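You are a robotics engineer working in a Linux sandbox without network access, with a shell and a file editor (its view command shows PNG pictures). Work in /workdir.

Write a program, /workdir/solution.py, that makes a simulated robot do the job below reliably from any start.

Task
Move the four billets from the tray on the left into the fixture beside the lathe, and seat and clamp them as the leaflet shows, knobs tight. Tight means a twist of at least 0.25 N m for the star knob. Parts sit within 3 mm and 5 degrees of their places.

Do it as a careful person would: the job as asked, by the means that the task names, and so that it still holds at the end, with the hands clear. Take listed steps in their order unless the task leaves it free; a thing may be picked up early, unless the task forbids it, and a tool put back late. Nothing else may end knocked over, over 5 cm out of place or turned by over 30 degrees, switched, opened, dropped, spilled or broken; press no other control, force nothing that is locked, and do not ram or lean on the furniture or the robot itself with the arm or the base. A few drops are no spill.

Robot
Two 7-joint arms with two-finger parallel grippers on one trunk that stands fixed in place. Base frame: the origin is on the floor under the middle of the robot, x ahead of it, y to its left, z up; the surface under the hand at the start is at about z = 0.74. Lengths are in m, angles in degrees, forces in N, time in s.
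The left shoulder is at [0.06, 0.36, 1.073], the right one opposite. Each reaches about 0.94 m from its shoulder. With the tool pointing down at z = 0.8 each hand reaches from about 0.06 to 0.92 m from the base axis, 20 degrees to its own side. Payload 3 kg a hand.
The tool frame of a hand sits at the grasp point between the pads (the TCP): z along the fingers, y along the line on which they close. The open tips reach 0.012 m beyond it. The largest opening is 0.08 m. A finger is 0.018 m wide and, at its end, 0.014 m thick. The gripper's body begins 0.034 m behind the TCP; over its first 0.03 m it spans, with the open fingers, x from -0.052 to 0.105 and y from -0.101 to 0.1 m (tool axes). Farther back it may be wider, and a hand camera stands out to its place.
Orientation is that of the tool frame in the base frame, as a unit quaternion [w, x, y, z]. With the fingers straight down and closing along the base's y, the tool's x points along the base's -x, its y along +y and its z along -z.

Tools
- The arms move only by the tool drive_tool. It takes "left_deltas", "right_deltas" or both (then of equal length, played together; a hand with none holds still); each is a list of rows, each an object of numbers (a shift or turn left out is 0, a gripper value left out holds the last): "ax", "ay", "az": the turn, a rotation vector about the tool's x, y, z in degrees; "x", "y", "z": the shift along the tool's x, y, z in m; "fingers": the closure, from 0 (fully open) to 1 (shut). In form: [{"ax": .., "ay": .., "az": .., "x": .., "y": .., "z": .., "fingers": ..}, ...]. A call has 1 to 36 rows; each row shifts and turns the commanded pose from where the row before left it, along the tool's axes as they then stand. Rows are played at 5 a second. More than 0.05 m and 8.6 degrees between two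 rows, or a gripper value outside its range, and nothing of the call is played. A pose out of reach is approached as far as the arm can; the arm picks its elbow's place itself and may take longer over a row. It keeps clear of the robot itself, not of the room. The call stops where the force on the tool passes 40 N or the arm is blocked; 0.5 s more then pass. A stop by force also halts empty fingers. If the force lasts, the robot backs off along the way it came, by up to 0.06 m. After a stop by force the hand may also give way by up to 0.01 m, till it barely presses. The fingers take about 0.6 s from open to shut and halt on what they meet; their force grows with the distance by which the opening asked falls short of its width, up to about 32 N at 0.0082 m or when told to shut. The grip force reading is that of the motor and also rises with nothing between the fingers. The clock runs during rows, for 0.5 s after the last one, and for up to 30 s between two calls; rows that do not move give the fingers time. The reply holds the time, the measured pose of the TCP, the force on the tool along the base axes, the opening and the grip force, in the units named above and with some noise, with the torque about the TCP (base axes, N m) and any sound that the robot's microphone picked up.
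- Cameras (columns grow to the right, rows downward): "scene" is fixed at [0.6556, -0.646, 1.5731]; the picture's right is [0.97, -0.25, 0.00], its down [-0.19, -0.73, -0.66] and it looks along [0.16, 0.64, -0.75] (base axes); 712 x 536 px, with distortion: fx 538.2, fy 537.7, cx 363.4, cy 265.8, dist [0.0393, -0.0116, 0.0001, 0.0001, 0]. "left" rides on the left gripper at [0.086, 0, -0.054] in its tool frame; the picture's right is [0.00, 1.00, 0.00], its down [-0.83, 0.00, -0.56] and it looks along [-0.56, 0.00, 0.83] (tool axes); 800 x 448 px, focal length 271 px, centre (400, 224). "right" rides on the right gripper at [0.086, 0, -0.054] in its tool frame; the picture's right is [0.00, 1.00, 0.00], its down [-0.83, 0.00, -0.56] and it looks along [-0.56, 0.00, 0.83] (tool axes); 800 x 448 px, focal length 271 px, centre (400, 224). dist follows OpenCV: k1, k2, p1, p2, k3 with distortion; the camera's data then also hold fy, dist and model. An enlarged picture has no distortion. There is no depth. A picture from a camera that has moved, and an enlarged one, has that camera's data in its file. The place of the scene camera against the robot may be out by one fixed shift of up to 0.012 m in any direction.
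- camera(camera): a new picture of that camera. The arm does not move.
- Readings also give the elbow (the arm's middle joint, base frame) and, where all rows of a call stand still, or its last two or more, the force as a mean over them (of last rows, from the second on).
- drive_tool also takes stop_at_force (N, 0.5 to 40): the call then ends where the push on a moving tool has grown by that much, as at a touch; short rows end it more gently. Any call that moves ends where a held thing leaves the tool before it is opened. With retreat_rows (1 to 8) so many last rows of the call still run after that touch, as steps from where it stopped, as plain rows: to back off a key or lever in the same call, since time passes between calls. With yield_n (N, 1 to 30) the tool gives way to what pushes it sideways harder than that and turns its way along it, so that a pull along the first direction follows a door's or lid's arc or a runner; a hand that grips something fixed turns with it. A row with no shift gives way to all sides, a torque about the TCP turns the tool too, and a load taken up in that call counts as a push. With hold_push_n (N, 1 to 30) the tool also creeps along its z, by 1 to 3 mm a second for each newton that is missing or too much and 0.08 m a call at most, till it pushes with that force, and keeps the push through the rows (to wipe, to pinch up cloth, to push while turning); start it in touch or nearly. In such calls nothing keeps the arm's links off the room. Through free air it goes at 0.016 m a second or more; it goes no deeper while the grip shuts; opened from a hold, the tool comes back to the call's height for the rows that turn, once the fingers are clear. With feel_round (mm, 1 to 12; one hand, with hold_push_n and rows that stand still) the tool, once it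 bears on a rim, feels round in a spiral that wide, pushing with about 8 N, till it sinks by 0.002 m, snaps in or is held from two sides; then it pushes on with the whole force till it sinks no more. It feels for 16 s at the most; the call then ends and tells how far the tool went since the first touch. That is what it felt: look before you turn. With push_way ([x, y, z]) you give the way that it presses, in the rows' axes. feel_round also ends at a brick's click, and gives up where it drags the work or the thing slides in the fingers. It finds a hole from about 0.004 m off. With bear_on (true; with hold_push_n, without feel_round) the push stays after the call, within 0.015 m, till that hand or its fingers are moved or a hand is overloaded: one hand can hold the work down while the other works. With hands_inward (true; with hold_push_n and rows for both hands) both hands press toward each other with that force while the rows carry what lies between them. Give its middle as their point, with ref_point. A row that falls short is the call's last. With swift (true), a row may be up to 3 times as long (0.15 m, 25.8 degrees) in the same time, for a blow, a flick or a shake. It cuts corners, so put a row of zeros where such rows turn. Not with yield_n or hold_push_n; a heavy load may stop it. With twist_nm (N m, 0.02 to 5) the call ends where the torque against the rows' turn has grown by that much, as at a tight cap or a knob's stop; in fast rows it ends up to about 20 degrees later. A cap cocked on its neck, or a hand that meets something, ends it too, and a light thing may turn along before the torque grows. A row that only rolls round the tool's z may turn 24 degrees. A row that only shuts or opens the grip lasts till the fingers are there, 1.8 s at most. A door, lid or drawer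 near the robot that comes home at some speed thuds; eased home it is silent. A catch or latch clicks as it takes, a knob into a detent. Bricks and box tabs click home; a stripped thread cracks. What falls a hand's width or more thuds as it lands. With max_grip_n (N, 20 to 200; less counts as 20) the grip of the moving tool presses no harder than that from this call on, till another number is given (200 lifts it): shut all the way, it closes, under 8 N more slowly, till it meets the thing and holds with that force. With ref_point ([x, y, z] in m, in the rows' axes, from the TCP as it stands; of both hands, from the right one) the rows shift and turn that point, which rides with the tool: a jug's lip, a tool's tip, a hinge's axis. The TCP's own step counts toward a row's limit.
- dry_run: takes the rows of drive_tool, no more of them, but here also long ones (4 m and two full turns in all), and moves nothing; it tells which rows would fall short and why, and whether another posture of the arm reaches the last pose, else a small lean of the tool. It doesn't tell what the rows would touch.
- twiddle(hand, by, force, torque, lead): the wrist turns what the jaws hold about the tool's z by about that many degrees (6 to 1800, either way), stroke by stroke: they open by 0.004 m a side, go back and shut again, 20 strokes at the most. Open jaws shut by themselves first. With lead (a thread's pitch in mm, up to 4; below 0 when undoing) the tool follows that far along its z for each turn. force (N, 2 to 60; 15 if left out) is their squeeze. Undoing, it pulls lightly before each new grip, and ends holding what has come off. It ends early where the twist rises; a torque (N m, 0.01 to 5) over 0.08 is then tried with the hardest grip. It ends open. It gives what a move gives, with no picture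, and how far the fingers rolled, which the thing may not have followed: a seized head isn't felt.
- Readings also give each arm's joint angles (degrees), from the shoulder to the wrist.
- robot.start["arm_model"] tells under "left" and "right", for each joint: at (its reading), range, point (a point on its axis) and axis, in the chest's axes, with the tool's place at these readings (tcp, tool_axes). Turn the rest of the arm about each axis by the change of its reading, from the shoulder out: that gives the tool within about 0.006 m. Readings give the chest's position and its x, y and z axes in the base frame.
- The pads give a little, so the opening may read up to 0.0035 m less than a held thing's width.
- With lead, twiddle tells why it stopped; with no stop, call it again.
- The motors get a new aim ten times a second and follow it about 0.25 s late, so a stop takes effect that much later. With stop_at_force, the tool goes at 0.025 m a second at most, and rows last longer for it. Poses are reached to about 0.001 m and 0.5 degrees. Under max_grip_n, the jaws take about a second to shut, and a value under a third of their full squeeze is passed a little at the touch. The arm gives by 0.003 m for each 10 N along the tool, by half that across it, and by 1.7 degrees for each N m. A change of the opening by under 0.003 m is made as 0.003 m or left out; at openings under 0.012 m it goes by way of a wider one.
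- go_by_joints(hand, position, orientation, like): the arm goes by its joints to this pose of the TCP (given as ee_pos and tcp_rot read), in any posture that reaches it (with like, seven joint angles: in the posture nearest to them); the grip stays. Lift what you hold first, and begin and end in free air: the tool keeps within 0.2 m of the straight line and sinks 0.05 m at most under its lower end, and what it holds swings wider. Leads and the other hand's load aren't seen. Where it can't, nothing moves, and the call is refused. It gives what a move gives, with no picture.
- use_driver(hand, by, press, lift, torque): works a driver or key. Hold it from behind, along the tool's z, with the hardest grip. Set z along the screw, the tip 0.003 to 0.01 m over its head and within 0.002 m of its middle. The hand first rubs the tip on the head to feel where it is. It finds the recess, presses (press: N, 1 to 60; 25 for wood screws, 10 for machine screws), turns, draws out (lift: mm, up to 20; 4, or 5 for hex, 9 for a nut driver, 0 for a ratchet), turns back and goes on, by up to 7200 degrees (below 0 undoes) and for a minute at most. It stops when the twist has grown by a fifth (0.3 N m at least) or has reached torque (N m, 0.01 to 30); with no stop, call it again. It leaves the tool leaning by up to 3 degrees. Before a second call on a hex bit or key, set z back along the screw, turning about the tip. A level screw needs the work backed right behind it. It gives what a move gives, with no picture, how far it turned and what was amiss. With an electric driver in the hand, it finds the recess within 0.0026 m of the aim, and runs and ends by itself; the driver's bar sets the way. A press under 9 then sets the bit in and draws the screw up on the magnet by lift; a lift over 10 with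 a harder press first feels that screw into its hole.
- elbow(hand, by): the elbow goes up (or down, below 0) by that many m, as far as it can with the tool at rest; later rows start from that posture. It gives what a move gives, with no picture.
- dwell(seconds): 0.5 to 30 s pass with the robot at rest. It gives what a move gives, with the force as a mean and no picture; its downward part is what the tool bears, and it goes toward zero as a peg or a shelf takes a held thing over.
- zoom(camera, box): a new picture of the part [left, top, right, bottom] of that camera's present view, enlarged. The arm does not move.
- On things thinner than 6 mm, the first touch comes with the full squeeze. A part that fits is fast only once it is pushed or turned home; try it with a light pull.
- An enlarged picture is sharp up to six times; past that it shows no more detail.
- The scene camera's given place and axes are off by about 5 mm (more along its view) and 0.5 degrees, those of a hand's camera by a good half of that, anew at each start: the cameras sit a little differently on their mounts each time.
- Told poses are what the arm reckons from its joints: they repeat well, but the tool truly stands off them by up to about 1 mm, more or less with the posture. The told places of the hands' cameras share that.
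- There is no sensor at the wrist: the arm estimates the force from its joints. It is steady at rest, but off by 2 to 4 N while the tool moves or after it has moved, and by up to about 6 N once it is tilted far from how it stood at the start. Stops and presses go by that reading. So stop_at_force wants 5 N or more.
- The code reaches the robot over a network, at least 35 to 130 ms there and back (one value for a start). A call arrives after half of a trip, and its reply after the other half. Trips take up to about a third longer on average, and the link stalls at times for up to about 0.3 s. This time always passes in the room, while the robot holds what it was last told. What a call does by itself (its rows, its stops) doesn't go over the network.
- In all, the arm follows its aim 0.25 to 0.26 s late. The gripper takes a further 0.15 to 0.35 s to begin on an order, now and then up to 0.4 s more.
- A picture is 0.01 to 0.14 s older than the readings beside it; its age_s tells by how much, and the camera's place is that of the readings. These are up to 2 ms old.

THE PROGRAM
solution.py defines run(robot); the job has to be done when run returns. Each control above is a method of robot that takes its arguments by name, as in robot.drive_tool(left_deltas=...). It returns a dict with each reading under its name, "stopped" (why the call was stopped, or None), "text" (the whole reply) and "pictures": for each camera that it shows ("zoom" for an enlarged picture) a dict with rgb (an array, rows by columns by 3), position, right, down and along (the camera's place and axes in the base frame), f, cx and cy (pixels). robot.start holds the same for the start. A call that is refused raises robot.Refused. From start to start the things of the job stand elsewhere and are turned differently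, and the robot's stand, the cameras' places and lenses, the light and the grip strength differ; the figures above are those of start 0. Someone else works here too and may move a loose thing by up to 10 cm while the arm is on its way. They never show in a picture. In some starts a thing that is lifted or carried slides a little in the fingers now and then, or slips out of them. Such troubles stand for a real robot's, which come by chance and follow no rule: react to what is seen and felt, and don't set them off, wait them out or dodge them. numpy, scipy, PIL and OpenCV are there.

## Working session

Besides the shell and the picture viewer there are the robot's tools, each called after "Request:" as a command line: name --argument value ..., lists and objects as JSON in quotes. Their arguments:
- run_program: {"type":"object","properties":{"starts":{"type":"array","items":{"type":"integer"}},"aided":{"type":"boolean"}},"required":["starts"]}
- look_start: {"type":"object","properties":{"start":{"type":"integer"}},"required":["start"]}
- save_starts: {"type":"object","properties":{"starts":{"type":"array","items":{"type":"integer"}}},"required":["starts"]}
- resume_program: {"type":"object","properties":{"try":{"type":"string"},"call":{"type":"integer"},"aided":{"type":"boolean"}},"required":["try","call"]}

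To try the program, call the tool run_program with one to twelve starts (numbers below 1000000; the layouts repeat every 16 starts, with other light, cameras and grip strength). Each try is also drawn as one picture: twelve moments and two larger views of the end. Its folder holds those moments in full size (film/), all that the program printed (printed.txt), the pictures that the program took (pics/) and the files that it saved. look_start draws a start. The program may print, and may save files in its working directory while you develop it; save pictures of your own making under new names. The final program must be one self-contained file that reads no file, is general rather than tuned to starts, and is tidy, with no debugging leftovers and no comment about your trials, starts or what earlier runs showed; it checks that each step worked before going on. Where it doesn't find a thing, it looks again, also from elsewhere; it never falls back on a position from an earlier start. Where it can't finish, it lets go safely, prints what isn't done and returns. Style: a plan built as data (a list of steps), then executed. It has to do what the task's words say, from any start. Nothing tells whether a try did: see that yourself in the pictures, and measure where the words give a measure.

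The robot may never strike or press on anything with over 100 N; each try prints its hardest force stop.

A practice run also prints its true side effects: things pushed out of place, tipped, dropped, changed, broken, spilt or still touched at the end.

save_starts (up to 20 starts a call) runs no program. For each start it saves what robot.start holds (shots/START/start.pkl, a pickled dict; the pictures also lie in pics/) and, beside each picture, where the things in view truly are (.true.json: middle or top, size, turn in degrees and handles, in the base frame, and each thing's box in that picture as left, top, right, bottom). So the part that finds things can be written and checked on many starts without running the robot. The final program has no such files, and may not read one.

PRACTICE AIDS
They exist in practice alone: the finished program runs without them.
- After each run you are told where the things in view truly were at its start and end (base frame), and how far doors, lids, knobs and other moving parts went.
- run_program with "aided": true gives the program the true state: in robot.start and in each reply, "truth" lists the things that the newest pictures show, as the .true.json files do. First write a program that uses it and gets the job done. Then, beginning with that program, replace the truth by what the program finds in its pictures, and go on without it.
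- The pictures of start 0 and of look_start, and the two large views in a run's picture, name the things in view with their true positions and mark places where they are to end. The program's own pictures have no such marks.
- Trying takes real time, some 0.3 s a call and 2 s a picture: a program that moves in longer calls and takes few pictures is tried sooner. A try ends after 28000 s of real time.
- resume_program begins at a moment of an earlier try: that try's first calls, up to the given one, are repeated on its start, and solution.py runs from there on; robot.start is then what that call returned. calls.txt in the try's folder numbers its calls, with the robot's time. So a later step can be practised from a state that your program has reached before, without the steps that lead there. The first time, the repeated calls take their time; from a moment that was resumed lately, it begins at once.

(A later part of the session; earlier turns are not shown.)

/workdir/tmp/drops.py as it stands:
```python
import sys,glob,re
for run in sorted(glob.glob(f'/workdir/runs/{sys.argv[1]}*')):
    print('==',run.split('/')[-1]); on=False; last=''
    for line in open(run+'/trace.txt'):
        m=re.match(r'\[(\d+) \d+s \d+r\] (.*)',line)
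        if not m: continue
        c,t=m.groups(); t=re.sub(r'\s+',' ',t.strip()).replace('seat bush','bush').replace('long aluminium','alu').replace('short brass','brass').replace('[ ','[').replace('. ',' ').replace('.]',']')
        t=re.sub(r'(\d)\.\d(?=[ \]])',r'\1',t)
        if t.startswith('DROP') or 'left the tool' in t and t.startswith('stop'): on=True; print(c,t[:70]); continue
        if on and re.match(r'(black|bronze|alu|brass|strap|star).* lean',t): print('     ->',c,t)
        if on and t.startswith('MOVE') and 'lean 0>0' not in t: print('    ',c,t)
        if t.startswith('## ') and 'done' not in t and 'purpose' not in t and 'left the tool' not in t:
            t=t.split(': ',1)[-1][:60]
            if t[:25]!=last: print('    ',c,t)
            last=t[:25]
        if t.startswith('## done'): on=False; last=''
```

Request:
run_program --starts '[0,1,3,5,8,11]' --aided true

```text
start 0: the program ran to its end; ended at 1485 s after 692 calls; force stops 0; side effects: none; picture: runs/045_start0/film.png
truly, at the start (base frame, m): black seat bush middle [0.667, 0.09, 0.754], turned -76.0 degrees; long aluminium billet middle [0.754, 0.39, 0.781], turned -77.0 degrees; black seat bush middle [0.815, 0.157, 0.754], turned -118.0 degrees; long aluminium billet middle [0.858, 0.326, 0.781], turned -77.0 degrees; strap clamp middle [0.82, -0.298, 0.759], turned -77.0 degrees; bronze seat bush middle [0.721, 0.197, 0.754], turned -86.0 degrees; short brass billet middle [0.774, 0.306, 0.775], turned -77.0 degrees; bronze seat bush middle [0.917, 0.168, 0.754], turned -96.0 degrees; short brass billet middle [0.838, 0.41, 0.775], turned -77.0 degrees; strap clamp middle [0.836, -0.367, 0.759], turned -77.0 degrees; star knob middle [0.63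, -0.232, 0.753], turned -57.0 degrees; star knob middle [0.765, -0.219, 0.753], turned -89.0 degrees; blue billet tray middle [0.806, 0.358, 0.75], turned -77.0 degrees; strap rest middle [0.828, -0.333, 0.748], turned -77.0 degrees
truly, at the end (base frame, m): black seat bush middle [0.828, 0.0, 0.766], turned -16.0 degrees; long aluminium billet middle [0.828, 0.0, 0.789], turned -77.0 degrees; black seat bush middle [0.732, 0.0, 0.766], turned -89.0 degrees; long aluminium billet middle [0.732, 0.0, 0.789], turned -68.0 degrees; strap clamp middle [0.78, 0.0, 0.83], turned 89.0 degrees; bronze seat bush middle [0.828, -0.1, 0.766], turned -146.0 degrees; short brass billet middle [0.828, -0.1, 0.782], turned -160.0 degrees; bronze seat bush middle [0.732, -0.1, 0.766], turned -96.0 degrees; short brass billet middle [0.732, -0.1, 0.782], turned -137.0 degrees; strap clamp middle [0.78, -0.1, 0.817], turned -90.0 degrees; star knob middle [0.78, -0.1, 0.848], turned 45.0 degrees; star knob middle [0.78, 0.0, 0.861], turned -135.0 degrees
seat the near left long aluminium billet: the left arm dropped it on purpose
seat the right strap clamp: the right arm dropped it on purpose
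seat the right strap clamp: the strap clamp does not sit in the jaws as it should
seat the near right short brass billet: the left arm dropped it on purpose
seat the right strap clamp: the strap clamp does not sit in the jaws as it should
calls 692 pics 106 sim 1485s real 1750s cpu 419s mem 276

start 1: the program ran to its end; ended at 925 s after 451 calls; force stops 0; side effects: none; picture: runs/045_start1/film.png
truly, at the start (base frame, m): black seat bush middle [0.636, 0.155, 0.754], turned -96.0 degrees; long aluminium billet middle [0.709, 0.404, 0.781], turned -119.0 degrees; black seat bush middle [0.839, 0.167, 0.754], turned -92.0 degrees; long aluminium billet middle [0.743, 0.287, 0.781], turned -119.0 degrees; strap clamp middle [0.811, -0.262, 0.759], turned -69.0 degrees; bronze seat bush middle [0.71, 0.139, 0.754], turned -89.0 degrees; short brass billet middle [0.667, 0.329, 0.775], turned -119.0 degrees; bronze seat bush middle [0.891, 0.096, 0.754], turned -96.0 degrees; short brass billet middle [0.784, 0.363, 0.775], turned -119.0 degrees; strap clamp middle [0.836, -0.327, 0.759], turned -69.0 degrees; star knob middle [0.676, -0.253, 0.753], turned -80.0 degrees; star knob middle [0.696, -0.41, 0.753], turned -54.0 degrees; strap rest middle [0.823, -0.295, 0.748], turned -69.0 degrees
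truly, at the end (base frame, m): black seat bush middle [0.828, 0.0, 0.766], turned -123.0 degrees; long aluminium billet middle [0.828, 0.0, 0.789], turned -119.0 degrees; black seat bush middle [0.732, 0.0, 0.766], turned -145.0 degrees; long aluminium billet middle [0.731, 0.0, 0.789], turned -89.0 degrees; strap clamp middle [0.78, -0.1, 0.817], turned -90.0 degrees; bronze seat bush middle [0.827, -0.1, 0.766], turned -149.0 degrees; short brass billet middle [0.827, -0.1, 0.782], turned 136.0 degrees; bronze seat bush middle [0.732, -0.1, 0.766], turned -67.0 degrees; short brass billet middle [0.732, -0.1, 0.782], turned -163.0 degrees; strap clamp middle [0.78, -0.001, 0.83], turned -90.0 degrees; star knob middle [0.78, -0.1, 0.848], turned 45.0 degrees; star knob middle [0.78, 0.0, 0.861], turned 45.0 degrees; blue billet tray middle [0.726, 0.346, 0.75], turned -119.0 degrees
seat the left star knob: the right arm dropped it on purpose
seat the left star knob: the right arm dropped it on purpose
seat the left star knob: the right arm dropped it on purpose
calls 451 pics 68 sim 925s real 1176s cpu 215s mem 276

start 3: the program ran to its end; ended at 1761 s after 766 calls; force stops 0; side effects: none; picture: runs/045_start3/film.png
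truly, at the start (base frame, m): black seat bush middle [0.63, 0.158, 0.754], turned -83.0 degrees; long aluminium billet middle [0.717, 0.347, 0.781], turned -53.0 degrees; black seat bush middle [0.804, 0.125, 0.754], turned -105.0 degrees; long aluminium billet middle [0.837, 0.33, 0.781], turned -53.0 degrees; strap clamp middle [0.784, -0.31, 0.759], turned -82.0 degrees; bronze seat bush middle [0.605, 0.03, 0.754], turned -116.0 degrees; short brass billet middle [0.769, 0.278, 0.775], turned -53.0 degrees; bronze seat bush middle [0.891, 0.117, 0.754], turned -116.0 degrees; short brass billet middle [0.786, 0.399, 0.775], turned -53.0 degrees; strap clamp middle [0.793, -0.379, 0.759], turned -82.0 degrees; star knob middle [0.616, -0.195, 0.753], turned -95.0 degrees; star knob middle [0.705, -0.248, 0.753], turned -67.0 degrees; blue billet tray middle [0.777, 0.339, 0.75], turned -53.0 degrees; strap rest middle [0.789, -0.345, 0.748], turned -82.0 degrees
truly, at the end (base frame, m): black seat bush middle [0.732, 0.0, 0.766], turned -55.0 degrees; long aluminium billet middle [0.828, 0.0, 0.789], turned -53.0 degrees; black seat bush middle [0.828, 0.0, 0.766], turned -45.0 degrees; long aluminium billet middle [0.732, 0.0, 0.789], turned -23.0 degrees; strap clamp middle [0.78, -0.1, 0.817], turned 90.0 degrees; bronze seat bush middle [0.828, -0.1, 0.766], turned 139.0 degrees; short brass billet middle [0.733, -0.1, 0.782], turned -38.0 degrees; bronze seat bush middle [0.732, -0.1, 0.766], turned -101.0 degrees; short brass billet middle [0.828, -0.1, 0.782], turned 157.0 degrees; strap clamp middle [0.78, 0.0, 0.83], turned -90.0 degrees; star knob middle [0.78, -0.1, 0.848], turned 45.0 degrees; star knob middle [0.78, 0.0, 0.861], turned -45.0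 degrees; blue billet tray middle [0.777, 0.339, 0.75], turned -53.0 degrees; strap rest middle [0.789, -0.345, 0.748], turned -82.0 degrees
seat the far left black seat bush: the black seat bush is not where it should be
seat the right strap clamp: the right arm dropped it on purpose
seat the right strap clamp: the strap clamp does not sit in the jaws as it should
seat the left star knob: the right arm dropped it on purpose
seat the left star knob: the right arm dropped it on purpose
seat the right star knob: the star knob has slid too far in the jaws
seat the right star knob: the star knob has slid too far in the jaws
seat the right star knob: the star knob has slid too far in the jaws
seat the right star knob: the star knob has slid too far in the jaws
calls 766 pics 132 sim 1761s real 2096s cpu 544s mem 275

start 5: the program ran to its end; ended at 770 s after 414 calls; force stops 0; side effects: none; picture: runs/045_start5/film.png
truly, at the start (base frame, m): black seat bush middle [0.596, 0.122, 0.754], turned -85.0 degrees; long aluminium billet middle [0.737, 0.374, 0.781], turned -114.0 degrees; black seat bush middle [0.804, 0.144, 0.754], turned -83.0 degrees; long aluminium billet middle [0.781, 0.26, 0.781], turned -114.0 degrees; strap clamp middle [0.804, -0.24, 0.759], turned -63.0 degrees; bronze seat bush middle [0.709, 0.123, 0.754], turned -108.0 degrees; short brass billet middle [0.702, 0.295, 0.775], turned -114.0 degrees; bronze seat bush middle [0.896, 0.148, 0.754], turned -96.0 degrees; short brass billet middle [0.816, 0.339, 0.775], turned -114.0 degrees; strap clamp middle [0.835, -0.302, 0.759], turned -63.0 degrees; star knob middle [0.648, -0.223, 0.753], turned -112.0 degrees; star knob middle [0.787, -0.412, 0.753],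 turned -117.0 degrees; blue billet tray middle [0.759, 0.317, 0.75], turned -114.0 degrees
truly, at the end (base frame, m): black seat bush middle [0.828, 0.0, 0.766], turned -86.0 degrees; long aluminium billet middle [0.828, 0.0, 0.789], turned -114.0 degrees; black seat bush middle [0.732, 0.0, 0.766], turned -113.0 degrees; long aluminium billet middle [0.732, 0.0, 0.789], turned -66.0 degrees; strap clamp middle [0.78, -0.1, 0.817], turned -90.0 degrees; bronze seat bush middle [0.828, -0.1, 0.766], turned 116.0 degrees; short brass billet middle [0.828, -0.1, 0.782], turned 156.0 degrees; bronze seat bush middle [0.732, -0.1, 0.766], turned -81.0 degrees; short brass billet middle [0.732, -0.1, 0.782], turned -119.0 degrees; strap clamp middle [0.78, 0.0, 0.83], turned -90.0 degrees; star knob middle [0.78, 0.0, 0.861], turned -135.0 degrees; star knob middle [0.78, -0.1, 0.848], turned -75.0 degrees; blue billet tray middle [0.759, 0.317, 0.75], turned -114.0 degrees
seat the far right bronze seat bush: the right arm dropped it on purpose
seat the near left long aluminium billet: the left arm dropped it on purpose
seat the near right short brass billet: the left arm dropped it on purpose
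calls 414 pics 65 sim 770s real 771s cpu 106s mem 276

start 8: the program ran to its end; ended at 1008 s after 488 calls; force stops 0; side effects: none; picture: runs/045_start8/film.png
truly, at the start (base frame, m): black seat bush middle [0.713, 0.168, 0.754], turned -92.0 degrees; long aluminium billet middle [0.649, 0.388, 0.781], turned -66.0 degrees; black seat bush middle [0.789, 0.125, 0.754], turned -101.0 degrees; long aluminium billet middle [0.762, 0.343, 0.781], turned -66.0 degrees; strap clamp middle [0.873, -0.259, 0.759], turned -119.0 degrees; bronze seat bush middle [0.629, 0.067, 0.754], turned -113.0 degrees; short brass billet middle [0.683, 0.309, 0.775], turned -66.0 degrees; bronze seat bush middle [0.892, 0.195, 0.754], turned -55.0 degrees; short brass billet middle [0.727, 0.422, 0.775], turned -66.0 degrees; strap clamp middle [0.84, -0.32, 0.759], turned -119.0 degrees; star knob middle [0.62, -0.179, 0.753], turned -64.0 degrees; star knob middle [0.68, -0.375, 0.753], turned -113.0 degrees; blue billet tray middle [0.705, 0.365, 0.75], turned -66.0 degrees; strap rest middle [0.856, -0.289, 0.748], turned -119.0 degrees
truly, at the end (base frame, m): black seat bush middle [0.732, 0.0, 0.766], turned -49.0 degrees; long aluminium billet middle [0.829, 0.0, 0.789], turned -67.0 degrees; black seat bush middle [0.828, 0.0, 0.766], turned -41.0 degrees; long aluminium billet middle [0.732, 0.0, 0.789], turned -37.0 degrees; strap clamp middle [0.78, -0.1, 0.817], turned -90.0 degrees; bronze seat bush middle [0.828, -0.1, 0.766], turned 144.0 degrees; short brass billet middle [0.732, -0.101, 0.782], turned -51.0 degrees; bronze seat bush middle [0.732, -0.1, 0.766], turned 172.0 degrees; short brass billet middle [0.829, -0.1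, 0.782], turned 129.0 degrees; strap clamp middle [0.78, 0.0, 0.83], turned -90.0 degrees; star knob middle [0.78, 0.0, 0.861], turned -75.0 degrees; star knob middle [0.78, -0.1, 0.848], turned -75.0 degrees; blue billet tray middle [0.705, 0.365, 0.75], turned -66.0 degrees
seat the near left black seat bush: the left arm dropped it on purpose
seat the far right bronze seat bush: the right arm stopped in row 5 (right hand): the held thing left the tool; the commanded pose is now the measured one
seat the near right bronze seat bush: the left arm dropped it on purpose
seat the far left long aluminium billet: the left arm dropped it on purpose
seat the right strap clamp: the right arm stopped in row 10 (right hand): the held thing left the tool; the commanded pose is now the measured one
seat the left star knob: the right arm stopped in row 5 (right hand): the held thing left the tool; the commanded pose is now the measured one
calls 488 pics 79 sim 1008s real 1159s cpu 258s mem 276

start 11: the program ran to its end; ended at 850 s after 439 calls; force stops 0; side effects: none; picture: runs/045_start11/film.png
truly, at the start (base frame, m): black seat bush middle [0.701, 0.158, 0.754], turned -74.0 degrees; long aluminium billet middle [0.652, 0.383, 0.781], turned -77.0 degrees; black seat bush middle [0.826, 0.129, 0.754], turned -79.0 degrees; long aluminium billet middle [0.756, 0.319, 0.781], turned -77.0 degrees; strap clamp middle [0.813, -0.331, 0.759], turned -91.0 degrees; bronze seat bush middle [0.601, 0.029, 0.754], turned -87.0 degrees; short brass billet middle [0.672, 0.299, 0.775], turned -77.0 degrees; bronze seat bush middle [0.903, 0.094, 0.754], turned -94.0 degrees; short brass billet middle [0.736, 0.403, 0.775], turned -77.0 degrees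; strap clamp middle [0.812, -0.401, 0.759], turned -91.0 degrees; star knob middle [0.608, -0.27, 0.753], turned -78.0 degrees; star knob middle [0.692, -0.405, 0.753], turned -83.0 degrees; blue billet tray middle [0.704, 0.351, 0.75], turned -77.0 degrees
truly, at the end (base frame, m): black seat bush middle [0.732, 0.0, 0.766], turned -44.0 degrees; long aluminium billet middle [0.828, 0.0, 0.789], turned -77.0 degrees; black seat bush middle [0.828, 0.0, 0.766], turned -19.0 degrees; long aluminium billet middle [0.732, 0.0, 0.789], turned -47.0 degrees; strap clamp middle [0.78, -0.1, 0.817], turned -90.0 degrees; bronze seat bush middle [0.828, -0.1, 0.766], turned 169.0 degrees; short brass billet middle [0.733, -0.101, 0.782], turned -61.0 degrees; bronze seat bush middle [0.732, -0.1, 0.766], turned -37.0 degrees; short brass billet middle [0.828, -0.1, 0.782], turned 119.0 degrees; strap clamp middle [0.78, -0.001, 0.83], turned -90.0 degrees; star knob middle [0.78, 0.0, 0.861], turned -105.0 degrees; star knob middle [0.78, -0.1, 0.848], turned -75.0 degrees; blue billet tray middle [0.704, 0.351, 0.75], turned -77.0 degrees
seat the near right bronze seat bush: the left arm dropped it on purpose
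seat the near right bronze seat bush: the bronze seat bush is not where it should be
seat the far right short brass billet: the right arm dropped it on purpose
seat the far right short brass billet: the right arm dropped it on purpose
calls 439 pics 72 sim 850s real 869s cpu 140s mem 276
```

```bash
cd /workdir; python tmp/drops.py 045_start0; python tmp/drops.py 045_start3
```

```text
== 045_start0
186 DROP alu billet [771 103 869] [-35 0 -0 ]
     196 MOVE left alu billet final 0.79 w36 lean 5>0 pick [779 120 807] [-73 3 3] sl 63 put [731 -0 819] [-45 0 0] sl 43
345 DROP strap clamp [766 -211 846] [6 0 0 ]
     357 MOVE right star knob relay 0.53 w38 lean 53>0 pick [745 -281 764] [52 27 -0 ] sl 157 put [623 41 766] [90 -26 0] sl 48
     432 MOVE right strap clamp relay 0.01 w27 lean 43>42 pick [831 -195 758] [-4 -0 -0] sl 9 put [619 200 760] [180 0 -0] sl 7
     444 the strap clamp does not sit in the jaws as it should (score
510 DROP brass billet [676 80 858] [-67 0 0 ]
     614 the strap clamp does not sit in the jaws as it should (score
== 045_start3
     35 the black bush is not where it should be (score 0.06)
323 DROP strap clamp [724 -150 873] [1 0 0]
     335 MOVE right strap clamp relay 0 w14 lean 89>90 pick [756 -240 761] [73 2 -0] sl 98 put [680 109 765] [0 2 -0] sl 27
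     354 MOVE left strap clamp relay 0.02 w14 lean 90>90 pick [680 109 763] [0 30 -0] sl 195 put [651 104 786] [-135 -60 -0] sl 176
     366 the strap clamp does not sit in the jaws as it should (score
     380 MOVE right strap clamp final 0.19 w24 lean 90>0 pick [635 -41 802] [133 -61 0] sl 148 put [780 -99 822] [-0 28 0 ] sl 114
418 DROP star knob [743 -18 901] [59 -0 -0 ]
475 DROP star knob [660 -90 888] [30 -0 0 ]
     523 MOVE right star knob relay 0.04 w22 lean 162>90 pick [746 -59 801] [83 18 5] sl 67 put [625 -9 764] [135 -54 0] sl 132
     623 the star knob has slid too far in the jaws (score 0.90)
```

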